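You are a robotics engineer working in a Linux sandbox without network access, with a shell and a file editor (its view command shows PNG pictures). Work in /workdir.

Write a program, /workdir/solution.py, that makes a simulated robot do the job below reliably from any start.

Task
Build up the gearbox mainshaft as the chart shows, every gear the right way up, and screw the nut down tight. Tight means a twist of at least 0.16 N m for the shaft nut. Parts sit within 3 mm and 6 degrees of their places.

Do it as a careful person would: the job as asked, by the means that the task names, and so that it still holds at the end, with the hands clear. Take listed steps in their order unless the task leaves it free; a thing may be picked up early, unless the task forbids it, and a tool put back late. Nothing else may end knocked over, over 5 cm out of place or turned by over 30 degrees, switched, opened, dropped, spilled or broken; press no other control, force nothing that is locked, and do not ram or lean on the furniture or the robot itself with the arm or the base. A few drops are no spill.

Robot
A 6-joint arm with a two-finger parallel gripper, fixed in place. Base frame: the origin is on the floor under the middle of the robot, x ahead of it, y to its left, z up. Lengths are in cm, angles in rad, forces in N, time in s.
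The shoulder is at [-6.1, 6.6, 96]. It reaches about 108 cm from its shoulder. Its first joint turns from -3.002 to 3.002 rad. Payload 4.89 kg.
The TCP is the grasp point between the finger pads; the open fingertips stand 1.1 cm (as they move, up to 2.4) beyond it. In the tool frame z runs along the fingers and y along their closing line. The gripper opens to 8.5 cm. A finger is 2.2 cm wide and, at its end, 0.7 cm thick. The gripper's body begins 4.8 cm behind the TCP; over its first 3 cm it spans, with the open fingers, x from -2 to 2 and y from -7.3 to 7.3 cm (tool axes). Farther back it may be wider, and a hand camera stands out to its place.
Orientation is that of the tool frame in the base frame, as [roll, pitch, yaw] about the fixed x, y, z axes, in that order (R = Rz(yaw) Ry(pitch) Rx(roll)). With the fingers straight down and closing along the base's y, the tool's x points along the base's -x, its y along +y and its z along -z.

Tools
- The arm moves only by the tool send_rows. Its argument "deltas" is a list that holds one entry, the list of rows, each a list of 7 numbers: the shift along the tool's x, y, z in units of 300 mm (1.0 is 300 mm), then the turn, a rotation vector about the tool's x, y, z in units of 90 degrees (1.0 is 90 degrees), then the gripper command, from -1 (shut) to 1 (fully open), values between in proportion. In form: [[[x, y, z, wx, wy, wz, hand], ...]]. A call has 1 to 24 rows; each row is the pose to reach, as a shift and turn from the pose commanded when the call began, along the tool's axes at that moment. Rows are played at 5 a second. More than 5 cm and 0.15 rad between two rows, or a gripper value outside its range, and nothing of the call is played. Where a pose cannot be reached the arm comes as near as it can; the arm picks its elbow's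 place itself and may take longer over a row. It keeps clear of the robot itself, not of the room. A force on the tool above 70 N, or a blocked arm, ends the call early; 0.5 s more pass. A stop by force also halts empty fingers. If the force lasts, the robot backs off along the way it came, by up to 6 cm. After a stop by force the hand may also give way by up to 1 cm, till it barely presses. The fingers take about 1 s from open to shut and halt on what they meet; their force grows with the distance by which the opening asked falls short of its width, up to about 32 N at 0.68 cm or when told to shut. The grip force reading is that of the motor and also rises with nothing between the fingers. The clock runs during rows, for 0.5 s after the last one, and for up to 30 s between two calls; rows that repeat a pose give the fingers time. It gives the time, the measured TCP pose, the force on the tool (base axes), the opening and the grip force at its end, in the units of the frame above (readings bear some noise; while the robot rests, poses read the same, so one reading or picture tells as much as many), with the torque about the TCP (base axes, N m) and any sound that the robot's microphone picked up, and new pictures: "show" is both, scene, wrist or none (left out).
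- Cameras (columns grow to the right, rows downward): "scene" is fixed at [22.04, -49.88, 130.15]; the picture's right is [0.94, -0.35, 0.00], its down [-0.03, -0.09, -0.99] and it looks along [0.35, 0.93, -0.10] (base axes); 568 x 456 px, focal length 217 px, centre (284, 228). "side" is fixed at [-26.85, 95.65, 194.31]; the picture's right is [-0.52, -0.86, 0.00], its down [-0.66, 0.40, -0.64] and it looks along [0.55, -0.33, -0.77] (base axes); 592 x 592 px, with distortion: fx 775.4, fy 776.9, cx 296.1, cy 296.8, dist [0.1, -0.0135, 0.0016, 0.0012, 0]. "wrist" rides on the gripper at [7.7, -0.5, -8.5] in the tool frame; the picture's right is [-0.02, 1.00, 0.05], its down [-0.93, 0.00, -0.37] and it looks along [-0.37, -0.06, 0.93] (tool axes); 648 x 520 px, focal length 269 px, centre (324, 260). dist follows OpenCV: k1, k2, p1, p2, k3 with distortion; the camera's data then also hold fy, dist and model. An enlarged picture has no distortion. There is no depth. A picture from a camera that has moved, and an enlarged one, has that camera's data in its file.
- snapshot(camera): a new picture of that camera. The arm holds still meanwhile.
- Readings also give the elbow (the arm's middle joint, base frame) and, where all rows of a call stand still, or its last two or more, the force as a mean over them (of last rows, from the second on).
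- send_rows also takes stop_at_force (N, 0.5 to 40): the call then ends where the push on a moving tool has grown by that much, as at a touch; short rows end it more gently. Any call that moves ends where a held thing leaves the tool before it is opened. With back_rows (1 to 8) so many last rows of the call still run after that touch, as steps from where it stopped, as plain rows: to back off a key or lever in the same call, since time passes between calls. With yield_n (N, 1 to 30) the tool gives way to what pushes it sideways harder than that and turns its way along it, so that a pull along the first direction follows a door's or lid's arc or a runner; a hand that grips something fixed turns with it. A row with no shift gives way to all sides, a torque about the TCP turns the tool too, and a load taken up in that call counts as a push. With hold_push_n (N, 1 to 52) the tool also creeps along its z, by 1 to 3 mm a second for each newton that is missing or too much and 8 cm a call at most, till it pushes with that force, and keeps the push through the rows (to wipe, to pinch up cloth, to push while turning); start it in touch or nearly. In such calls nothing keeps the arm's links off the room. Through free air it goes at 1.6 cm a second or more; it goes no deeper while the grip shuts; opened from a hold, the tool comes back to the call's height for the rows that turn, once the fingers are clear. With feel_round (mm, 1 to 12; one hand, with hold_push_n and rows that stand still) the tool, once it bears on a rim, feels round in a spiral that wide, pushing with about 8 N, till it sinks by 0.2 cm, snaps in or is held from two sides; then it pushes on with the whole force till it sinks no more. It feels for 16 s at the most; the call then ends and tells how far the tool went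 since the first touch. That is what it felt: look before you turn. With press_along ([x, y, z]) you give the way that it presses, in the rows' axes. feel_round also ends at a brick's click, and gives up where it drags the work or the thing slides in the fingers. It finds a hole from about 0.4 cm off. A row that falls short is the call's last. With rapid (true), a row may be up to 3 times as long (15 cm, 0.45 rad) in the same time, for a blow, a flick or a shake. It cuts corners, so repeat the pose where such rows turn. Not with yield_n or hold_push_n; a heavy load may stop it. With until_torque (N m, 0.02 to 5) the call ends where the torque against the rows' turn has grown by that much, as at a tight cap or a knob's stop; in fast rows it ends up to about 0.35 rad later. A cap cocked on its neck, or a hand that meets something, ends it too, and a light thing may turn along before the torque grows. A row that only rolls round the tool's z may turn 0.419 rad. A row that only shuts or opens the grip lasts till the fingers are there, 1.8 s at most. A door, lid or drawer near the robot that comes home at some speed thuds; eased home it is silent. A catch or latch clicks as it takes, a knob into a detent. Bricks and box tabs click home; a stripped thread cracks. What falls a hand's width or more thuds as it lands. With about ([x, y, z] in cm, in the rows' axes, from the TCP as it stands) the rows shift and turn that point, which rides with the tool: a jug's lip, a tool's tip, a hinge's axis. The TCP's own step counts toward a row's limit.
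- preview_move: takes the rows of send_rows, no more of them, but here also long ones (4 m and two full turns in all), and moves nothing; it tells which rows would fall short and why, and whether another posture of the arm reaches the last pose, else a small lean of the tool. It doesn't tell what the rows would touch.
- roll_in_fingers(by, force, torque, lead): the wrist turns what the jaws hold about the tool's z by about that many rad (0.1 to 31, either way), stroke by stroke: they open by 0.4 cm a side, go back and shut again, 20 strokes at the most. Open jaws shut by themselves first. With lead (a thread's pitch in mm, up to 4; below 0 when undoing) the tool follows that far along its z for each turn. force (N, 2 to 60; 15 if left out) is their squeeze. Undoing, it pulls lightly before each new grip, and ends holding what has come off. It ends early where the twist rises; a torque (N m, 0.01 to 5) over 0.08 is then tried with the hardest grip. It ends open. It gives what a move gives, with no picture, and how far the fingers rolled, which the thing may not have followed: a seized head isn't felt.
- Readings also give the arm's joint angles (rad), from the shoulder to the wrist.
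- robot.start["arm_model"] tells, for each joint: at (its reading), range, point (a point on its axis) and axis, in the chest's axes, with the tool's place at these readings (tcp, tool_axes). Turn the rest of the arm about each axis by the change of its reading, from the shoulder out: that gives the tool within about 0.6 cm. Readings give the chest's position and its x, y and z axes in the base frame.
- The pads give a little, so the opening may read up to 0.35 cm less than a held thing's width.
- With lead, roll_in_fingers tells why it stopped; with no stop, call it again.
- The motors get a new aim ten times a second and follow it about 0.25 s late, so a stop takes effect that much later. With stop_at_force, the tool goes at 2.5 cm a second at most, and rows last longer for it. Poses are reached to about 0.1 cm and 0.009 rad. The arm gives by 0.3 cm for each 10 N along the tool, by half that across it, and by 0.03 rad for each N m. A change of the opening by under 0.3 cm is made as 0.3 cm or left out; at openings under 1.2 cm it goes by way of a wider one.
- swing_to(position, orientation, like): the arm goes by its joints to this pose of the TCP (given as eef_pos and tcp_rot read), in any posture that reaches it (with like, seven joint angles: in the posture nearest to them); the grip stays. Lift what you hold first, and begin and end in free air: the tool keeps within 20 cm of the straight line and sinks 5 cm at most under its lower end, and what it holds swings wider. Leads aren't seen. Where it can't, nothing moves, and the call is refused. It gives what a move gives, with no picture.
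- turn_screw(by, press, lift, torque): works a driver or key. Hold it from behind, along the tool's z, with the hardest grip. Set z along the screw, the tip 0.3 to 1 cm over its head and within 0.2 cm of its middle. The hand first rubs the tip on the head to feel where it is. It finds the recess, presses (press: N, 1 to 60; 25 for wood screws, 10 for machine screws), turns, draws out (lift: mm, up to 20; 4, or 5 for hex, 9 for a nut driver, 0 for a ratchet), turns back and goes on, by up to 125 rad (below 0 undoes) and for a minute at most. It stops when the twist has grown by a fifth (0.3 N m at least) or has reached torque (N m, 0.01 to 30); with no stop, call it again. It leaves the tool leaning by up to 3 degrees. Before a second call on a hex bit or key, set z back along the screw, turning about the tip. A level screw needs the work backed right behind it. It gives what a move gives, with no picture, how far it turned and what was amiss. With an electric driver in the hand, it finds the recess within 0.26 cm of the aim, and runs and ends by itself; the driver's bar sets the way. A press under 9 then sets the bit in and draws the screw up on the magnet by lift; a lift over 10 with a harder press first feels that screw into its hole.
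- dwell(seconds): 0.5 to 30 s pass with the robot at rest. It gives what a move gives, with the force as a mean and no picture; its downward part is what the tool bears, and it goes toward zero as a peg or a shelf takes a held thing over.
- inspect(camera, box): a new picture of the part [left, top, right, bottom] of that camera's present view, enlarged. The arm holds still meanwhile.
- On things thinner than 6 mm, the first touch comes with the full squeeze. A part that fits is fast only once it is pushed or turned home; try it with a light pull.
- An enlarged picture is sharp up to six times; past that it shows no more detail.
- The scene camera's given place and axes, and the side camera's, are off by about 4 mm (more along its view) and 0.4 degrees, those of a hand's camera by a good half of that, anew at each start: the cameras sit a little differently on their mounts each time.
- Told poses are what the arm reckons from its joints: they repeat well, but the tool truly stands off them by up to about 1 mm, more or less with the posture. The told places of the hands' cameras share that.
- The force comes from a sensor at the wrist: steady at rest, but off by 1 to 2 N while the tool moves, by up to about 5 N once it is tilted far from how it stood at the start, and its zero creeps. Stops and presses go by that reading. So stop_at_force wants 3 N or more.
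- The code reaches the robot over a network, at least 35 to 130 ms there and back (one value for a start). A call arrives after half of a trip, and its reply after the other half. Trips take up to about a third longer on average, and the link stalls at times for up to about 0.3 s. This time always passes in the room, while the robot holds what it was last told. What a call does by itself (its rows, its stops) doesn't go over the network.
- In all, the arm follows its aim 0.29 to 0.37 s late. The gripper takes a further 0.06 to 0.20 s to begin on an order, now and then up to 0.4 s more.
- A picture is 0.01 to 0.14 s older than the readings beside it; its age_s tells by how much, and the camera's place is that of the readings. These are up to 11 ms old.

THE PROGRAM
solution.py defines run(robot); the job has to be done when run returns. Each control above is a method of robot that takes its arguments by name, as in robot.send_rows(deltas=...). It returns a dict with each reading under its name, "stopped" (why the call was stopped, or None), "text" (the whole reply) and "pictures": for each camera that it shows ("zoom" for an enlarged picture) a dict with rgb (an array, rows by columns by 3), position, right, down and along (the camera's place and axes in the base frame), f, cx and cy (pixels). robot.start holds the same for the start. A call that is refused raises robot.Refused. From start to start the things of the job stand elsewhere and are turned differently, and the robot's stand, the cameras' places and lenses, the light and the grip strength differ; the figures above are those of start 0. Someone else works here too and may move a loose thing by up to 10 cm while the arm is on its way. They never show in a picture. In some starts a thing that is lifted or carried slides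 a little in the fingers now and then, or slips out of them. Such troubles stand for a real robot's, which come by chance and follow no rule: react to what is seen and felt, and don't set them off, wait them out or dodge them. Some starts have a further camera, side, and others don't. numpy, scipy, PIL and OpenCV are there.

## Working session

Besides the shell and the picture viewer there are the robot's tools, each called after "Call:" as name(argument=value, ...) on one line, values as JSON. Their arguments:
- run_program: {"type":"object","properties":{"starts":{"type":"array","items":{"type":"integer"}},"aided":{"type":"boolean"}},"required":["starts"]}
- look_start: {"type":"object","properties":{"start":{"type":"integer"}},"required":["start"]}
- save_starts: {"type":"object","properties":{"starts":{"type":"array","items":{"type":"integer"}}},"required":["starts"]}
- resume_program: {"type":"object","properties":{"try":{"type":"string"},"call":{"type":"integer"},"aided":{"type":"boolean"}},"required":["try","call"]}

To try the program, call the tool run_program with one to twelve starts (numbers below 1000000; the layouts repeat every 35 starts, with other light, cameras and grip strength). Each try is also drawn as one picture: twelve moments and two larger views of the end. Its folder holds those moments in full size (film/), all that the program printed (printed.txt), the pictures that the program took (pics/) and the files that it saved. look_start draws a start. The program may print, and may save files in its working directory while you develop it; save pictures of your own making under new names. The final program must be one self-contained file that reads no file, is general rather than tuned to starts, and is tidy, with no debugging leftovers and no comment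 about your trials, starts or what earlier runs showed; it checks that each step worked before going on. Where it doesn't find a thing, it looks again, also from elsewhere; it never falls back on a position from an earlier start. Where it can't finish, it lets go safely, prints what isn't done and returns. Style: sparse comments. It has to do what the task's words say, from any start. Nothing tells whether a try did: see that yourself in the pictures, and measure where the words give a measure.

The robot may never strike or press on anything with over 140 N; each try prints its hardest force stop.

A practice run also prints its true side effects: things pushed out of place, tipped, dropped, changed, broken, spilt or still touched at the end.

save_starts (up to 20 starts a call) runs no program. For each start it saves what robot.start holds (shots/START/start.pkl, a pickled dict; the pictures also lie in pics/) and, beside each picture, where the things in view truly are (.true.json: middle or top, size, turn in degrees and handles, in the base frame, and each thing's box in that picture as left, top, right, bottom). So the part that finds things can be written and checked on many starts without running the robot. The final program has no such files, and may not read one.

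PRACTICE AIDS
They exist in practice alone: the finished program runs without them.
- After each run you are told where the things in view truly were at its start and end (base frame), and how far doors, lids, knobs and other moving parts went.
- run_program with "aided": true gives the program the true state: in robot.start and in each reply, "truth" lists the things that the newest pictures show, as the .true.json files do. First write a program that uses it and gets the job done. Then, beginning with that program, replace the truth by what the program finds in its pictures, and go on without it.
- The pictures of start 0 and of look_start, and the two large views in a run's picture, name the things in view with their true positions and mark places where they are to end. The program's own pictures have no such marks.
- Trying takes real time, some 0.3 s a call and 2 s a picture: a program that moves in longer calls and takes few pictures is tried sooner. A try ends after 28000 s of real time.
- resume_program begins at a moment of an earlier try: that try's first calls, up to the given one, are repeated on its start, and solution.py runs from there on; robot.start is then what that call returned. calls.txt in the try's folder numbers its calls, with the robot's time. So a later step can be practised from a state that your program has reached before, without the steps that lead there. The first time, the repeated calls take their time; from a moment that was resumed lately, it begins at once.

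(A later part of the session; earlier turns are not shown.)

Call:
run_program(starts=[3,14,16,21,22,23,24,25], aided=true)

```text
start 3: the program crashed; ended at 39 s after 29 calls; force stops 0; side effects: none; picture: runs/014_start3/film.png
truly, at the start (base frame, cm): large bearing middle [13.5, 69.4, 74.4], turned -44.0 degrees; thrust washer middle [5.3, 82.7, 75.1], turned -47.0 degrees; gear bush middle [56.2, 46.1, 75.4], turned 117.0 degrees; first gear middle [25.3, 61.4, 75.4], turned 178.0 degrees; baulk ring middle [35.2, 78.3, 74.1], turned -147.0 degrees; synchro hub middle [47.9, 31.2, 74.6], turned -18.0 degrees; baulk ring middle [52.2, 38.4, 74.1], turned 75.0 degrees; gear bush middle [28.6, 88.7, 75.4], turned -152.0 degrees; second gear middle [44.0, 50.3, 75.4], turned 177.0 degrees; thrust washer middle [11.7, 88.5, 75.1], turned -50.0 degrees; third gear middle [21.9, 75.3, 74.8], turned -23.0 degrees; wide spacer middle [62.5, 57.2, 74.5], turned -4.0 degrees; fourth gear middle [50.6, 57.7, 74.8], turned -30.0 degrees; blue shim middle [18.8, 94.3, 75.1], turned -66.0 degrees; small bearing middle [34.7, 42.4, 74.3], turned 51.0 degrees; narrow spacer middle [55.0, 21.0, 74.2], turned 1.0 degrees
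truly, at the end (base frame, cm): large bearing middle [13.5, 69.4, 74.4], turned -44.0 degrees; thrust washer middle [5.3, 82.7, 75.1], turned -47.0 degrees; gear bush middle [56.2, 46.1, 75.4], turned 117.0 degrees; first gear middle [25.3, 61.4, 75.4], turned 178.0 degrees; baulk ring middle [35.2, 78.3, 74.1], turned -147.0 degrees; synchro hub middle [47.9, 31.2, 74.6], turned -18.0 degrees; baulk ring middle [52.2, 38.4, 74.1], turned 75.0 degrees; gear bush middle [28.6, 88.7, 75.4], turned -152.0 degrees; second gear middle [44.0, 50.3, 75.4], turned 177.0 degrees; thrust washer middle [11.7, 88.5, 75.1], turned -50.0 degrees; third gear middle [21.9, 75.3, 74.8], turned -23.0 degrees; wide spacer middle [62.5, 57.2, 74.5], turned -4.0 degrees; fourth gear middle [50.6, 57.7, 74.8], turned -30.0 degrees; blue shim middle [18.8, 94.3, 75.1], turned -66.0 degrees; small bearing middle [34.7, 42.4, 74.3], turned 51.0 degrees; narrow spacer middle [55.0, 21.0, 74.2], turned 1.0 degrees
Traceback (most recent call last):
  File "solution.py", line 1480, in run
    try: _run(robot)
         ~~~~^^^^^^^
  File "solution.py", line 1405, in run
    job.bench.find_shaft()
    ~~~~~~~~~~~~~~~~~~~~^^
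  File "solution.py", line 844, in find_shaft
    if plate and self.measure_shaft(*plate):
                 ~~~~~~~~~~~~~~~~~~^^^^^^^^
  File "solution.py", line 1440, in g
    r = f(*a, **k)
  File "solution.py", line 862, in measure_shaft
    match, shaft, mount = fit_shaft(wide, close, shaft)
                          ~~~~~~~~~^^^^^^^^^^^^^^^^^^^^
  File "solution.py", line 1442, in g
    if s: log(name, s)
          ~~~^^^^^^^^^
  File "solution.py", line 1423, in log
    with open('log.txt', 'a') as f: print('%6.1f' % (_ARM[0].reply['clock'] if _ARM[0] else 0), *a, file=f)
                                    ~~~~~^^^^^^^^^^^^^^^^^^^^^^^^^^^^^^^^^^^^^^^^^^^^^^^^^^^^^^^^^^^^^^^^^^
TypeError: print() got an unexpected keyword argument 'file'

During handling of the above exception, another exception occurred:

Traceback (most recent call last):
  File "solution.py", line 1481, in run
    except Exception as e: log(_tb.format_exc()); print('CRASH', repr(e))
                           ~~~^^^^^^^^^^^^^^^^^^
  File "solution.py", line 1423, in log
    with open('log.txt', 'a') as f: print('%6.1f' % (_ARM[0].reply['clock'] if _ARM[0] else 0), *a, file=f)
                                    ~~~~~^^^^^^^^^^^^^^^^^^^^^^^^^^^^^^^^^^^^^^^^^^^^^^^^^^^^^^^^^^^^^^^^^^
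TypeError: print() got an unexpected keyword argument 'file'

start 14: the program crashed; ended at 40 s after 29 calls; force stops 0; side effects: none; picture: runs/014_start14/film.png
truly, at the start (base frame, cm): large bearing middle [78.8, 37.4, 74.5], turned 133.0 degrees; thrust washer middle [35.3, 74.8, 75.2], turned -57.0 degrees; gear bush middle [59.4, 22.4, 75.5], turned 39.0 degrees; first gear middle [55.5, 32.5, 75.5], turned -73.0 degrees; baulk ring middle [40.2, 29.5, 74.2], turned 75.0 degrees; synchro hub middle [32.0, 48.6, 74.7], turned -82.0 degrees; baulk ring middle [57.7, 52.7, 74.2], turned 32.0 degrees; gear bush middle [50.9, 57.3, 75.5], turned -120.0 degrees; second gear middle [40.5, 51.0, 75.5], turned 159.0 degrees; thrust washer middle [30.2, 71.5, 75.2], turned -59.0 degrees; third gear middle [36.1, 64.3, 74.9], turned -83.0 degrees; wide spacer middle [76.8, 22.2, 74.6], turned -110.0 degrees; fourth gear middle [35.2, 38.7, 74.9], turned -167.0 degrees; blue shim middle [20.9, 66.6, 75.2], turned -59.0 degrees; small bearing middle [70.6, 26.6, 74.4], turned -124.0 degrees; narrow spacer middle [56.3, 8.5, 74.3], turned 38.0 degrees
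truly, at the end (base frame, cm): large bearing middle [78.8, 37.4, 74.5], turned 133.0 degrees; thrust washer middle [35.3, 74.8, 75.2], turned -57.0 degrees; gear bush middle [59.4, 22.4, 75.5], turned 39.0 degrees; first gear middle [55.5, 32.5, 75.5], turned -73.0 degrees; baulk ring middle [40.2, 29.5, 74.2], turned 75.0 degrees; synchro hub middle [32.0, 48.6, 74.7], turned -82.0 degrees; baulk ring middle [57.7, 52.7, 74.2], turned 32.0 degrees; gear bush middle [50.9, 57.3, 75.5], turned -120.0 degrees; second gear middle [40.5, 51.0, 75.5], turned 159.0 degrees; thrust washer middle [30.2, 71.5, 75.2], turned -59.0 degrees; third gear middle [36.1, 64.3, 74.9], turned -83.0 degrees; wide spacer middle [76.8, 22.2, 74.6], turned -110.0 degrees; fourth gear middle [35.2, 38.7, 74.9], turned -167.0 degrees; blue shim middle [20.9, 66.6, 75.2], turned -59.0 degrees; small bearing middle [70.6, 26.6, 74.4], turned -124.0 degrees; narrow spacer middle [56.3, 8.5, 74.3], turned 38.0 degrees
Traceback (most recent call last):
  File "solution.py", line 1480, in run
    try: _run(robot)
         ~~~~^^^^^^^
  File "solution.py", line 1405, in run
    job.bench.find_shaft()
    ~~~~~~~~~~~~~~~~~~~~^^
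  File "solution.py", line 844, in find_shaft
    if plate and self.measure_shaft(*plate):
                 ~~~~~~~~~~~~~~~~~~^^^^^^^^
  File "solution.py", line 1440, in g
    r = f(*a, **k)
  File "solution.py", line 862, in measure_shaft
    match, shaft, mount = fit_shaft(wide, close, shaft)
                          ~~~~~~~~~^^^^^^^^^^^^^^^^^^^^
  File "solution.py", line 1442, in g
    if s: log(name, s)
          ~~~^^^^^^^^^
  File "solution.py", line 1423, in log
    with open('log.txt', 'a') as f: print('%6.1f' % (_ARM[0].reply['clock'] if _ARM[0] else 0), *a, file=f)
                                    ~~~~~^^^^^^^^^^^^^^^^^^^^^^^^^^^^^^^^^^^^^^^^^^^^^^^^^^^^^^^^^^^^^^^^^^
TypeError: print() got an unexpected keyword argument 'file'

During handling of the above exception, another exception occurred:

Traceback (most recent call last):
  File "solution.py", line 1481, in run
    except Exception as e: log(_tb.format_exc()); print('CRASH', repr(e))
                           ~~~^^^^^^^^^^^^^^^^^^
  File "solution.py", line 1423, in log
    with open('log.txt', 'a') as f: print('%6.1f' % (_ARM[0].reply['clock'] if _ARM[0] else 0), *a, file=f)
                                    ~~~~~^^^^^^^^^^^^^^^^^^^^^^^^^^^^^^^^^^^^^^^^^^^^^^^^^^^^^^^^^^^^^^^^^^
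TypeError: print() got an unexpected keyword argument 'file'

start 16: the program crashed; ended at 40 s after 29 calls; force stops 0; side effects: none; picture: runs/014_start16/film.png
truly, at the start (base frame, cm): large bearing middle [63.4, -58.1, 75.6], turned -27.0 degrees; thrust washer middle [86.7, -19.8, 76.3], turned -135.0 degrees; gear bush middle [84.0, -8.6, 76.6], turned 145.0 degrees; first gear middle [64.3, -32.1, 76.6], turned -122.0 degrees; baulk ring middle [72.5, -45.0, 75.3], turned -139.0 degrees; synchro hub middle [41.2, -51.1, 75.8], turned 17.0 degrees; baulk ring middle [96.9, -15.6, 75.3], turned -161.0 degrees; gear bush middle [44.5, -45.3, 76.6], turned -158.0 degrees; second gear middle [51.9, -57.2, 76.6], turned -139.0 degrees; thrust washer middle [79.4, -14.3, 76.3], turned -125.0 degrees; third gear middle [63.1, -75.0, 76.0], turned -133.0 degrees; wide spacer middle [48.1, -34.3, 75.7], turned 164.0 degrees; fourth gear middle [53.9, -37.0, 76.0], turned 154.0 degrees; blue shim middle [34.4, -68.6, 76.3], turned -121.0 degrees; small bearing middle [37.7, -61.3, 75.5], turned 143.0 degrees; narrow spacer middle [30.4, -62.2, 75.4], turned -73.0 degrees
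truly, at the end (base frame, cm): large bearing middle [63.4, -58.1, 75.6], turned -27.0 degrees; thrust washer middle [86.7, -19.8, 76.3], turned -135.0 degrees; gear bush middle [84.0, -8.6, 76.6], turned 145.0 degrees; first gear middle [64.3, -32.1, 76.6], turned -122.0 degrees; baulk ring middle [72.5, -45.0, 75.3], turned -139.0 degrees; synchro hub middle [41.2, -51.1, 75.8], turned 17.0 degrees; baulk ring middle [96.9, -15.6, 75.3], turned -161.0 degrees; gear bush middle [44.5, -45.3, 76.6], turned -158.0 degrees; second gear middle [51.9, -57.2, 76.6], turned -139.0 degrees; thrust washer middle [79.4, -14.3, 76.3], turned -125.0 degrees; third gear middle [63.1, -75.0, 76.0], turned -133.0 degrees; wide spacer middle [48.1, -34.3, 75.7], turned 164.0 degrees; fourth gear middle [53.9, -37.0, 76.0], turned 154.0 degrees; blue shim middle [34.4, -68.6, 76.3], turned -121.0 degrees; small bearing middle [37.7, -61.3, 75.5], turned 143.0 degrees; narrow spacer middle [30.4, -62.2, 75.4], turned -73.0 degrees
Traceback (most recent call last):
  File "solution.py", line 1480, in run
    try: _run(robot)
         ~~~~^^^^^^^
  File "solution.py", line 1405, in run
    job.bench.find_shaft()
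    ~~~~~~~~~~~~~~~~~~~~^^
  File "solution.py", line 844, in find_shaft
    if plate and self.measure_shaft(*plate):
                 ~~~~~~~~~~~~~~~~~~^^^^^^^^
  File "solution.py", line 1440, in g
    r = f(*a, **k)
  File "solution.py", line 862, in measure_shaft
    match, shaft, mount = fit_shaft(wide, close, shaft)
                          ~~~~~~~~~^^^^^^^^^^^^^^^^^^^^
  File "solution.py", line 1442, in g
    if s: log(name, s)
          ~~~^^^^^^^^^
  File "solution.py", line 1423, in log
    with open('log.txt', 'a') as f: print('%6.1f' % (_ARM[0].reply['clock'] if _ARM[0] else 0), *a, file=f)
                                    ~~~~~^^^^^^^^^^^^^^^^^^^^^^^^^^^^^^^^^^^^^^^^^^^^^^^^^^^^^^^^^^^^^^^^^^
TypeError: print() got an unexpected keyword argument 'file'

During handling of the above exception, another exception occurred:

Traceback (most recent call last):
  File "solution.py", line 1481, in run
    except Exception as e: log(_tb.format_exc()); print('CRASH', repr(e))
                           ~~~^^^^^^^^^^^^^^^^^^
  File "solution.py", line 1423, in log
    with open('log.txt', 'a') as f: print('%6.1f' % (_ARM[0].reply['clock'] if _ARM[0] else 0), *a, file=f)
                                    ~~~~~^^^^^^^^^^^^^^^^^^^^^^^^^^^^^^^^^^^^^^^^^^^^^^^^^^^^^^^^^^^^^^^^^^
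TypeError: print() got an unexpected keyword argument 'file'

start 21: the program crashed; ended at 41 s after 29 calls; force stops 0; side effects: none; picture: runs/014_start21/film.png
truly, at the start (base frame, cm): large bearing middle [57.1, 62.8, 75.2], turned -56.0 degrees; thrust washer middle [23.7, 69.0, 75.9], turned -44.0 degrees; gear bush middle [74.9, 53.6, 76.2], turned -124.0 degrees; first gear middle [62.6, 42.5, 76.2], turned -36.0 degrees; baulk ring middle [88.9, 15.1, 74.9], turned -90.0 degrees; synchro hub middle [35.2, 72.7, 75.4], turned 8.0 degrees; baulk ring middle [69.6, 18.4, 74.9], turned -156.0 degrees; gear bush middle [80.8, 35.4, 76.2], turned -8.0 degrees; second gear middle [70.0, 28.8, 76.2], turned 179.0 degrees; thrust washer middle [28.5, 75.0, 75.9], turned -47.0 degrees; third gear middle [43.8, 55.4, 75.6], turned -170.0 degrees; wide spacer middle [83.2, 50.9, 75.3], turned 55.0 degrees; fourth gear middle [35.8, 49.9, 75.6], turned 92.0 degrees; blue shim middle [33.4, 79.5, 75.9], turned -44.0 degrees; small bearing middle [47.2, 37.3, 75.1], turned 19.0 degrees; narrow spacer middle [54.4, 31.5, 75.0], turned 50.0 degrees
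truly, at the end (base frame, cm): large bearing middle [57.1, 62.8, 75.2], turned -56.0 degrees; thrust washer middle [23.7, 69.0, 75.9], turned -44.0 degrees; gear bush middle [74.9, 53.6, 76.2], turned -124.0 degrees; first gear middle [62.6, 42.5, 76.2], turned -36.0 degrees; baulk ring middle [88.9, 15.1, 74.9], turned -90.0 degrees; synchro hub middle [35.2, 72.7, 75.4], turned 8.0 degrees; baulk ring middle [69.6, 18.4, 74.9], turned -156.0 degrees; gear bush middle [80.8, 35.4, 76.2], turned -8.0 degrees; second gear middle [70.0, 28.8, 76.2], turned 179.0 degrees; thrust washer middle [28.5, 75.0, 75.9], turned -47.0 degrees; third gear middle [43.8, 55.4, 75.6], turned -170.0 degrees; wide spacer middle [83.2, 50.9, 75.3], turned 55.0 degrees; fourth gear middle [35.8, 49.9, 75.6], turned 92.0 degrees; blue shim middle [33.4, 79.5, 75.9], turned -44.0 degrees; small bearing middle [47.2, 37.3, 75.1], turned 19.0 degrees; narrow spacer middle [54.4, 31.5, 75.0], turned 50.0 degrees
Traceback (most recent call last):
  File "solution.py", line 1480, in run
    try: _run(robot)
         ~~~~^^^^^^^
  File "solution.py", line 1405, in run
    job.bench.find_shaft()
    ~~~~~~~~~~~~~~~~~~~~^^
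  File "solution.py", line 844, in find_shaft
    if plate and self.measure_shaft(*plate):
                 ~~~~~~~~~~~~~~~~~~^^^^^^^^
  File "solution.py", line 1440, in g
    r = f(*a, **k)
  File "solution.py", line 862, in measure_shaft
    match, shaft, mount = fit_shaft(wide, close, shaft)
                          ~~~~~~~~~^^^^^^^^^^^^^^^^^^^^
  File "solution.py", line 1442, in g
    if s: log(name, s)
          ~~~^^^^^^^^^
  File "solution.py", line 1423, in log
    with open('log.txt', 'a') as f: print('%6.1f' % (_ARM[0].reply['clock'] if _ARM[0] else 0), *a, file=f)
                                    ~~~~~^^^^^^^^^^^^^^^^^^^^^^^^^^^^^^^^^^^^^^^^^^^^^^^^^^^^^^^^^^^^^^^^^^
TypeError: print() got an unexpected keyword argument 'file'

During handling of the above exception, another exception occurred:

Traceback (most recent call last):
  File "solution.py", line 1481, in run
    except Exception as e: log(_tb.format_exc()); print('CRASH', repr(e))
                           ~~~^^^^^^^^^^^^^^^^^^
  File "solution.py", line 1423, in log
    with open('log.txt', 'a') as f: print('%6.1f' % (_ARM[0].reply['clock'] if _ARM[0] else 0), *a, file=f)
                                    ~~~~~^^^^^^^^^^^^^^^^^^^^^^^^^^^^^^^^^^^^^^^^^^^^^^^^^^^^^^^^^^^^^^^^^^
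TypeError: print() got an unexpected keyword argument 'file'

start 22: the program crashed; ended at 41 s after 29 calls; force stops 0; side effects: none; picture: runs/014_start22/film.png
truly, at the start (base frame, cm): large bearing middle [42.4, 55.7, 75.2], turned -143.0 degrees; thrust washer middle [42.7, 75.1, 75.9], turned -78.0 degrees; gear bush middle [84.9, 27.1, 76.2], turned 92.0 degrees; first gear middle [59.8, 52.6, 76.2], turned -49.0 degrees; baulk ring middle [41.9, 82.4, 74.9], turned -109.0 degrees; synchro hub middle [46.0, 63.9, 75.4], turned -151.0 degrees; baulk ring middle [68.9, -5.0, 74.9], turned -159.0 degrees; gear bush middle [50.7, 87.1, 76.2], turned -27.0 degrees; second gear middle [61.5, 28.4, 76.2], turned -63.0 degrees; thrust washer middle [51.6, 77.2, 75.9], turned -80.0 degrees; third gear middle [74.6, 17.0, 75.6], turned -59.0 degrees; wide spacer middle [69.0, 27.0, 75.3], turned 117.0 degrees; fourth gear middle [56.2, 16.0, 75.6], turned -161.0 degrees; blue shim middle [57.8, 78.4, 75.9], turned -78.0 degrees; small bearing middle [44.5, 40.8, 75.1], turned -141.0 degrees; narrow spacer middle [63.5, 71.1, 75.0], turned 173.0 degrees
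truly, at the end (base frame, cm): large bearing middle [42.4, 55.7, 75.2], turned -143.0 degrees; thrust washer middle [42.7, 75.1, 75.9], turned -78.0 degrees; gear bush middle [84.9, 27.1, 76.2], turned 92.0 degrees; first gear middle [59.8, 52.6, 76.2], turned -49.0 degrees; baulk ring middle [41.9, 82.4, 74.9], turned -109.0 degrees; synchro hub middle [46.0, 63.9, 75.4], turned -151.0 degrees; baulk ring middle [68.9, -5.0, 74.9], turned -159.0 degrees; gear bush middle [50.7, 87.1, 76.2], turned -27.0 degrees; second gear middle [61.5, 28.4, 76.2], turned -63.0 degrees; thrust washer middle [51.6, 77.2, 75.9], turned -80.0 degrees; third gear middle [74.6, 17.0, 75.6], turned -59.0 degrees; wide spacer middle [69.0, 27.0, 75.3], turned 117.0 degrees; fourth gear middle [56.2, 16.0, 75.6], turned -161.0 degrees; blue shim middle [57.8, 78.4, 75.9], turned -78.0 degrees; small bearing middle [44.5, 40.8, 75.1], turned -141.0 degrees; narrow spacer middle [63.5, 71.1, 75.0], turned 173.0 degrees
Traceback (most recent call last):
  File "solution.py", line 1480, in run
    try: _run(robot)
         ~~~~^^^^^^^
  File "solution.py", line 1405, in run
    job.bench.find_shaft()
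    ~~~~~~~~~~~~~~~~~~~~^^
  File "solution.py", line 844, in find_shaft
    if plate and self.measure_shaft(*plate):
                 ~~~~~~~~~~~~~~~~~~^^^^^^^^
  File "solution.py", line 1440, in g
    r = f(*a, **k)
  File "solution.py", line 862, in measure_shaft
    match, shaft, mount = fit_shaft(wide, close, shaft)
                          ~~~~~~~~~^^^^^^^^^^^^^^^^^^^^
  File "solution.py", line 1442, in g
    if s: log(name, s)
          ~~~^^^^^^^^^
  File "solution.py", line 1423, in log
    with open('log.txt', 'a') as f: print('%6.1f' % (_ARM[0].reply['clock'] if _ARM[0] else 0), *a, file=f)
                                    ~~~~~^^^^^^^^^^^^^^^^^^^^^^^^^^^^^^^^^^^^^^^^^^^^^^^^^^^^^^^^^^^^^^^^^^
TypeError: print() got an unexpected keyword argument 'file'

During handling of the above exception, another exception occurred:

Traceback (most recent call last):
  File "solution.py", line 1481, in run
    except Exception as e: log(_tb.format_exc()); print('CRASH', repr(e))
                           ~~~^^^^^^^^^^^^^^^^^^
  File "solution.py", line 1423, in log
    with open('log.txt', 'a') as f: print('%6.1f' % (_ARM[0].reply['clock'] if _ARM[0] else 0), *a, file=f)
                                    ~~~~~^^^^^^^^^^^^^^^^^^^^^^^^^^^^^^^^^^^^^^^^^^^^^^^^^^^^^^^^^^^^^^^^^^
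TypeError: print() got an unexpected keyword argument 'file'

start 23: the program crashed; ended at 42 s after 29 calls; force stops 0; side effects: none; picture: runs/014_start23/film.png
truly, at the start (base frame, cm): large bearing middle [35.4, 43.5, 74.3], turned -51.0 degrees; thrust washer middle [8.7, 76.0, 75.0], turned -53.0 degrees; gear bush middle [44.1, 43.2, 75.3], turned -177.0 degrees; first gear middle [35.7, 69.2, 75.3], turned -41.0 degrees; baulk ring middle [30.2, 48.6, 74.0], turned -47.0 degrees; synchro hub middle [25.6, 59.1, 74.5], turned 54.0 degrees; baulk ring middle [12.0, 88.8, 74.0], turned 15.0 degrees; gear bush middle [47.5, 58.4, 75.3], turned -131.0 degrees; second gear middle [44.1, 23.0, 75.3], turned -109.0 degrees; thrust washer middle [21.4, 86.2, 75.0], turned -54.0 degrees; third gear middle [60.9, 55.8, 74.7], turned -25.0 degrees; wide spacer middle [36.2, 36.2, 74.4], turned 44.0 degrees; fourth gear middle [13.3, 63.6, 74.7], turned 109.0 degrees; blue shim middle [13.9, 79.2, 75.0], turned -49.0 degrees; small bearing middle [24.8, 74.2, 74.2], turned -62.0 degrees; narrow spacer middle [28.4, 79.7, 74.1], turned 118.0 degrees
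truly, at the end (base frame, cm): large bearing middle [35.4, 43.5, 74.3], turned -51.0 degrees; thrust washer middle [8.7, 76.0, 75.0], turned -53.0 degrees; gear bush middle [44.1, 43.2, 75.3], turned -177.0 degrees; first gear middle [35.7, 69.2, 75.3], turned -41.0 degrees; baulk ring middle [30.2, 48.6, 74.0], turned -47.0 degrees; synchro hub middle [25.6, 59.1, 74.5], turned 54.0 degrees; baulk ring middle [12.0, 88.8, 74.0], turned 15.0 degrees; gear bush middle [47.5, 58.4, 75.3], turned -131.0 degrees; second gear middle [44.1, 23.0, 75.3], turned -109.0 degrees; thrust washer middle [21.4, 86.2, 75.0], turned -54.0 degrees; third gear middle [60.9, 55.8, 74.7], turned -25.0 degrees; wide spacer middle [36.2, 36.2, 74.4], turned 44.0 degrees; fourth gear middle [13.3, 63.6, 74.7], turned 109.0 degrees; blue shim middle [13.9, 79.2, 75.0], turned -49.0 degrees; small bearing middle [24.8, 74.2, 74.2], turned -62.0 degrees; narrow spacer middle [28.4, 79.7, 74.1], turned 118.0 degrees
Traceback (most recent call last):
  File "solution.py", line 1480, in run
    try: _run(robot)
         ~~~~^^^^^^^
  File "solution.py", line 1405, in run
    job.bench.find_shaft()
    ~~~~~~~~~~~~~~~~~~~~^^
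  File "solution.py", line 844, in find_shaft
    if plate and self.measure_shaft(*plate):
                 ~~~~~~~~~~~~~~~~~~^^^^^^^^
  File "solution.py", line 1440, in g
    r = f(*a, **k)
  File "solution.py", line 862, in measure_shaft
    match, shaft, mount = fit_shaft(wide, close, shaft)
                          ~~~~~~~~~^^^^^^^^^^^^^^^^^^^^
  File "solution.py", line 1442, in g
    if s: log(name, s)
          ~~~^^^^^^^^^
  File "solution.py", line 1423, in log
    with open('log.txt', 'a') as f: print('%6.1f' % (_ARM[0].reply['clock'] if _ARM[0] else 0), *a, file=f)
                                    ~~~~~^^^^^^^^^^^^^^^^^^^^^^^^^^^^^^^^^^^^^^^^^^^^^^^^^^^^^^^^^^^^^^^^^^
TypeError: print() got an unexpected keyword argument 'file'

During handling of the above exception, another exception occurred:

Traceback (most recent call last):
  File "solution.py", line 1481, in run
    except Exception as e: log(_tb.format_exc()); print('CRASH', repr(e))
                           ~~~^^^^^^^^^^^^^^^^^^
  File "solution.py", line 1423, in log
    with open('log.txt', 'a') as f: print('%6.1f' % (_ARM[0].reply['clock'] if _ARM[0] else 0), *a, file=f)
                                    ~~~~~^^^^^^^^^^^^^^^^^^^^^^^^^^^^^^^^^^^^^^^^^^^^^^^^^^^^^^^^^^^^^^^^^^
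TypeError: print() got an unexpected keyword argument 'file'

start 24: the program crashed; ended at 40 s after 29 calls; force stops 0; side effects: none; picture: runs/014_start24/film.png
truly, at the start (base frame, cm): large bearing middle [15.9, 57.8, 75.4], turned 111.0 degrees; thrust washer middle [-2.5, 76.4, 76.1], turned -45.0 degrees; gear bush middle [3.4, 72.9, 76.4], turned 124.0 degrees; first gear middle [24.8, 72.9, 76.4], turned 72.0 degrees; baulk ring middle [48.1, 19.0, 75.1], turned -33.0 degrees; synchro hub middle [11.3, 64.0, 75.6], turned 28.0 degrees; baulk ring middle [30.2, 41.1, 75.1], turned -124.0 degrees; gear bush middle [1.8, 97.7, 76.4], turned -38.0 degrees; second gear middle [47.1, 51.4, 76.4], turned -103.0 degrees; thrust washer middle [2.8, 81.0, 76.1], turned -46.0 degrees; third gear middle [55.2, 41.7, 75.8], turned 63.0 degrees; wide spacer middle [21.3, 42.4, 75.5], turned -32.0 degrees; fourth gear middle [58.8, 59.5, 75.8], turned 155.0 degrees; blue shim middle [8.4, 87.3, 76.1], turned -45.0 degrees; small bearing middle [15.9, 78.3, 75.3], turned -77.0 degrees; narrow spacer middle [43.5, 33.4, 75.2], turned -46.0 degrees
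truly, at the end (base frame, cm): large bearing middle [15.9, 57.8, 75.4], turned 111.0 degrees; thrust washer middle [-2.5, 76.4, 76.1], turned -45.0 degrees; gear bush middle [3.4, 72.9, 76.4], turned 124.0 degrees; first gear middle [24.8, 72.9, 76.4], turned 72.0 degrees; baulk ring middle [48.1, 19.0, 75.1], turned -33.0 degrees; synchro hub middle [11.3, 64.0, 75.6], turned 28.0 degrees; baulk ring middle [30.2, 41.1, 75.1], turned -124.0 degrees; gear bush middle [1.8, 97.7, 76.4], turned -38.0 degrees; second gear middle [47.1, 51.4, 76.4], turned -103.0 degrees; thrust washer middle [2.8, 81.0, 76.1], turned -46.0 degrees; third gear middle [55.2, 41.7, 75.8], turned 63.0 degrees; wide spacer middle [21.3, 42.4, 75.5], turned -32.0 degrees; fourth gear middle [58.8, 59.5, 75.8], turned 155.0 degrees; blue shim middle [8.4, 87.3, 76.1], turned -45.0 degrees; small bearing middle [15.9, 78.3, 75.3], turned -77.0 degrees; narrow spacer middle [43.5, 33.4, 75.2], turned -46.0 degrees
Traceback (most recent call last):
  File "solution.py", line 1480, in run
    try: _run(robot)
         ~~~~^^^^^^^
  File "solution.py", line 1405, in run
    job.bench.find_shaft()
    ~~~~~~~~~~~~~~~~~~~~^^
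  File "solution.py", line 844, in find_shaft
    if plate and self.measure_shaft(*plate):
                 ~~~~~~~~~~~~~~~~~~^^^^^^^^
  File "solution.py", line 1440, in g
    r = f(*a, **k)
  File "solution.py", line 862, in measure_shaft
    match, shaft, mount = fit_shaft(wide, close, shaft)
                          ~~~~~~~~~^^^^^^^^^^^^^^^^^^^^
  File "solution.py", line 1442, in g
    if s: log(name, s)
          ~~~^^^^^^^^^
  File "solution.py", line 1423, in log
    with open('log.txt', 'a') as f: print('%6.1f' % (_ARM[0].reply['clock'] if _ARM[0] else 0), *a, file=f)
                                    ~~~~~^^^^^^^^^^^^^^^^^^^^^^^^^^^^^^^^^^^^^^^^^^^^^^^^^^^^^^^^^^^^^^^^^^
TypeError: print() got an unexpected keyword argument 'file'

During handling of the above exception, another exception occurred:

Traceback (most recent call last):
  File "solution.py", line 1481, in run
    except Exception as e: log(_tb.format_exc()); print('CRASH', repr(e))
                           ~~~^^^^^^^^^^^^^^^^^^
  File "solution.py", line 1423, in log
    with open('log.txt', 'a') as f: print('%6.1f' % (_ARM[0].reply['clock'] if _ARM[0] else 0), *a, file=f)
                                    ~~~~~^^^^^^^^^^^^^^^^^^^^^^^^^^^^^^^^^^^^^^^^^^^^^^^^^^^^^^^^^^^^^^^^^^
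TypeError: print() got an unexpected keyword argument 'file'

start 25: the program crashed; ended at 40 s after 29 calls; force stops 0; side effects: none; picture: runs/014_start25/film.png
truly, at the start (base frame, cm): large bearing middle [64.1, -4.9, 75.4], turned -8.0 degrees; thrust washer middle [48.1, 73.7, 76.1], turned -81.0 degrees; gear bush middle [81.2, 41.7, 76.4], turned -164.0 degrees; first gear middle [55.5, 57.3, 76.4], turned -100.0 degrees; baulk ring middle [44.8, 65.1, 75.1], turned -141.0 degrees; synchro hub middle [68.4, 16.2, 75.6], turned 9.0 degrees; baulk ring middle [53.1, 41.9, 75.1], turned -7.0 degrees; gear bush middle [51.2, 49.9, 76.4], turned 27.0 degrees; second gear middle [63.8, 26.1, 76.4], turned 22.0 degrees; thrust washer middle [54.5, 75.8, 76.1], turned -81.0 degrees; third gear middle [73.9, 26.4, 75.8], turned -155.0 degrees; wide spacer middle [59.9, 9.0, 75.5], turned 39.0 degrees; fourth gear middle [82.6, 25.4, 75.8], turned -90.0 degrees; blue shim middle [62.5, 77.4, 76.1], turned -77.0 degrees; small bearing middle [68.5, 74.7, 75.3], turned 15.0 degrees; narrow spacer middle [70.3, 59.6, 75.2], turned 173.0 degrees
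truly, at the end (base frame, cm): large bearing middle [64.1, -4.9, 75.4], turned -8.0 degrees; thrust washer middle [48.1, 73.7, 76.1], turned -81.0 degrees; gear bush middle [81.2, 41.7, 76.4], turned -164.0 degrees; first gear middle [55.5, 57.3, 76.4], turned -100.0 degrees; baulk ring middle [44.8, 65.1, 75.1], turned -141.0 degrees; synchro hub middle [68.4, 16.2, 75.6], turned 9.0 degrees; baulk ring middle [53.1, 41.9, 75.1], turned -7.0 degrees; gear bush middle [51.2, 49.9, 76.4], turned 27.0 degrees; second gear middle [63.8, 26.1, 76.4], turned 22.0 degrees; thrust washer middle [54.5, 75.8, 76.1], turned -81.0 degrees; third gear middle [73.9, 26.4, 75.8], turned -155.0 degrees; wide spacer middle [59.9, 9.0, 75.5], turned 39.0 degrees; fourth gear middle [82.6, 25.4, 75.8], turned -90.0 degrees; blue shim middle [62.5, 77.4, 76.1], turned -77.0 degrees; small bearing middle [68.5, 74.7, 75.3], turned 15.0 degrees; narrow spacer middle [70.3, 59.6, 75.2], turned 173.0 degrees
Traceback (most recent call last):
  File "solution.py", line 1480, in run
    try: _run(robot)
         ~~~~^^^^^^^
  File "solution.py", line 1405, in run
    job.bench.find_shaft()
    ~~~~~~~~~~~~~~~~~~~~^^
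  File "solution.py", line 844, in find_shaft
    if plate and self.measure_shaft(*plate):
                 ~~~~~~~~~~~~~~~~~~^^^^^^^^
  File "solution.py", line 1440, in g
    r = f(*a, **k)
  File "solution.py", line 862, in measure_shaft
    match, shaft, mount = fit_shaft(wide, close, shaft)
                          ~~~~~~~~~^^^^^^^^^^^^^^^^^^^^
  File "solution.py", line 1442, in g
    if s: log(name, s)
          ~~~^^^^^^^^^
  File "solution.py", line 1423, in log
    with open('log.txt', 'a') as f: print('%6.1f' % (_ARM[0].reply['clock'] if _ARM[0] else 0), *a, file=f)
                                    ~~~~~^^^^^^^^^^^^^^^^^^^^^^^^^^^^^^^^^^^^^^^^^^^^^^^^^^^^^^^^^^^^^^^^^^
TypeError: print() got an unexpected keyword argument 'file'

During handling of the above exception, another exception occurred:

Traceback (most recent call last):
  File "solution.py", line 1481, in run
    except Exception as e: log(_tb.format_exc()); print('CRASH', repr(e))
                           ~~~^^^^^^^^^^^^^^^^^^
  File "solution.py", line 1423, in log
    with open('log.txt', 'a') as f: print('%6.1f' % (_ARM[0].reply['clock'] if _ARM[0] else 0), *a, file=f)
                                    ~~~~~^^^^^^^^^^^^^^^^^^^^^^^^^^^^^^^^^^^^^^^^^^^^^^^^^^^^^^^^^^^^^^^^^^
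TypeError: print() got an unexpected keyword argument 'file'
```

```bash
cd /workdir && cat build.sh && cat dev/exp8.py && cat dev/log.py && wc -l dev/*.py
```

```text
cd /workdir/dev && cat motion.py vision0.py parts.py survey.py job.py log.py $1 > ../solution.py && python3 -m py_compile ../solution.py

import inspect as _insp
_run = run
def run(robot):
    rng = np.random.default_rng(int(robot.start['pictures']['scene']['rgb'].sum()))
    send, state = robot.send_rows, dict(mode=None)
    fit = Job.fit_part
    def fit_part(self, name, seat, count):
        state['mode'] = rng.choice(['carry', 'sink', None], p=P_DROP); state['job'] = self
        return fit(self, name, seat, count)
    Job.fit_part = fit_part
    def patched(deltas, **o):
        names = [f.function for f in _insp.stack(0)]
        rows = deltas[0]
        if state['mode'] and 'thread' in names and state['mode'] in names:
            hand, job = rows[0][6], state['job']
            k = int(rng.integers(0, max(len(rows) - 3, 1)))
            for r in rows[k:]: r[6] = min(1., hand + 2. / 4.25)
            log('INJECT', state['mode'], k, len(rows)); state['mode'] = None
            send(deltas=[rows])
            send(deltas=[[[0] * 6 + [rows[-1][6]]] * 3])
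            return dict(send(deltas=[[[0] * 6 + [hand]] * 3]), stopped='dev')
        return send(deltas=deltas, **o)
    robot.send_rows = patched
    try: _run(robot)
    except Exception as e: log(_tb.format_exc()); print('CRASH', repr(e))
    _print('cpu %.0f' % _time.process_time())
_print = print
def print(*a):
    if 'trying again' not in a[0]: _print(*[str(x)[:90] for x in a])
P_DROP = [.55, .2, .25]


import time as _time, traceback as _tb, pickle as _pk
np.set_printoptions(suppress=True, precision=2, linewidth=250)
_ARM = [None]; _TRUTH = [[]]; _N = [0]
def log(*a):
    with open('log.txt', 'a') as f: print('%6.1f' % (_ARM[0].reply['clock'] if _ARM[0] else 0), *a, file=f)
def say(tag=''):
    A = _ARM[0]; r = A.reply
    skip = ('clock','eef_pos','tcp_rot','contact_force','wrist_torque','gripper_width','grasp_force','joint angles','elbow','chest position','chest axes','mean force',"joints allow a turn about the tool's z of")
    log('  ', tag, '| F', A.force.round(1), 'T', r['wrist_torque'], 'w', A.width, 'g', r['grasp_force'], *[l[:300] for l in r['text'].split('\n') if l.split(':')[0] not in skip])
def true(kind, p, robot=None):
    T = list(_TRUTH[0])
    for cam in ('scene', 'side') if robot else ():
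        if cam in robot.start['pictures']: T += robot.snapshot(camera=cam).get('truth', [])
    t = min((t for t in T if t['name'] == kind.name), key=lambda t: np.linalg.norm(t['centre'] - p), default=None)
    return 'true %s tilt %s' % (np.array(t['centre']) - p - [0, 0, kind.height / 2], t.get('tilt')) if t else ''
def keep(tag, view, *data):
    _N[0] += 1; A = _ARM[0]
    with open('keep.pkl', 'ab') as f: _pk.dump((tag, {k: v for k, v in view.raw.items() if k != 'rgb'}, view.mount, A.p, A.R, A.width, A.reply['clock'], data + (view.shaft,)), f)
def _wrap(owner, name, show):
    f = owner[name] if isinstance(owner, dict) else getattr(owner, name)
    def g(*a, **k):
        r = f(*a, **k)
        s = show(r, *a, **k)
        if s: log(name, s)
        return r
    owner.__setitem__(name, g) if isinstance(owner, dict) else setattr(owner, name, g)
def _t(t): return t and '%s%s %s tilt %.0f m %.2f e %.2f' % (t.kind.name, '^' * t.kind.inverted, t.p, np.degrees(np.arccos(min(1, t.R[2, 2]))), t.match, t.evidence)
def _init(r, s, robot):
    _ARM[0] = s
    for name in ('inspect', 'snapshot'): _wrap(robot, name, lambda r, **k: _TRUTH.__setitem__(0, r.get('truth') or []))
_wrap(Arm, '__init__', _init)
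_wrap(View, '__init__', lambda r, s, pic, mount=None, shaft=None: s.__dict__.update(raw=pic, mount=mount))
_wrap(globals(), 'find_chart', lambda r, v, S, w: '%s rel %s angle %.0f' % (r[0], np.array([w, np.cross(UP, w)]) @ (r[0] - S), np.degrees(np.arcsin(np.cross(w, r[1])[2]))))
_wrap(globals(), 'find_rails', lambda r, v, S, w, t: str([[(np.array([w, np.cross(UP, w)]) @ (e - S)).round(1).tolist() for e in x] for x in r]))
_wrap(globals(), 'fit_shaft', lambda r, *a: '%.2f' % r[0])
_wrap(Bench, 'measure_shaft', lambda r, s, *a: '%s %s %s %s' % (r, s.shaft.round(3).tolist(), s.way.round(4).tolist(), s.mount.round(5).tolist()) if r else 'failed')
_wrap(Bench, 'note', lambda r, s, t: _t(t))
    90 dev/base.py
    18 dev/bias.py
    18 dev/dbg.py
    70 dev/exp1.py
    89 dev/exp2.py
    55 dev/exp3.py
     6 dev/exp4.py
    10 dev/exp5.py
    27 dev/exp6.py
    65 dev/exp7.py
    31 dev/exp8.py
   407 dev/job.py
   281 dev/job_old.py
    39 dev/log.py
    35 dev/meas.py
   252 dev/motion.py
    22 dev/ortho_all.py
    23 dev/ov.py
   237 dev/parts.py
     2 dev/st.py
    16 dev/summ.py
   249 dev/survey.py
    23 dev/t_chart.py
    22 dev/t_find.py
    13 dev/t_held.py
    20 dev/t_loc.py
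    38 dev/t_parts.py
     8 dev/t_plate.py
    11 dev/t_plate2.py
    28 dev/t_shaft.py
    11 dev/t_shaft2.py
    21 dev/t_tum.py
    69 dev/tools.py
    25 dev/u.py
   271 dev/vision0.py
  2602 total
```

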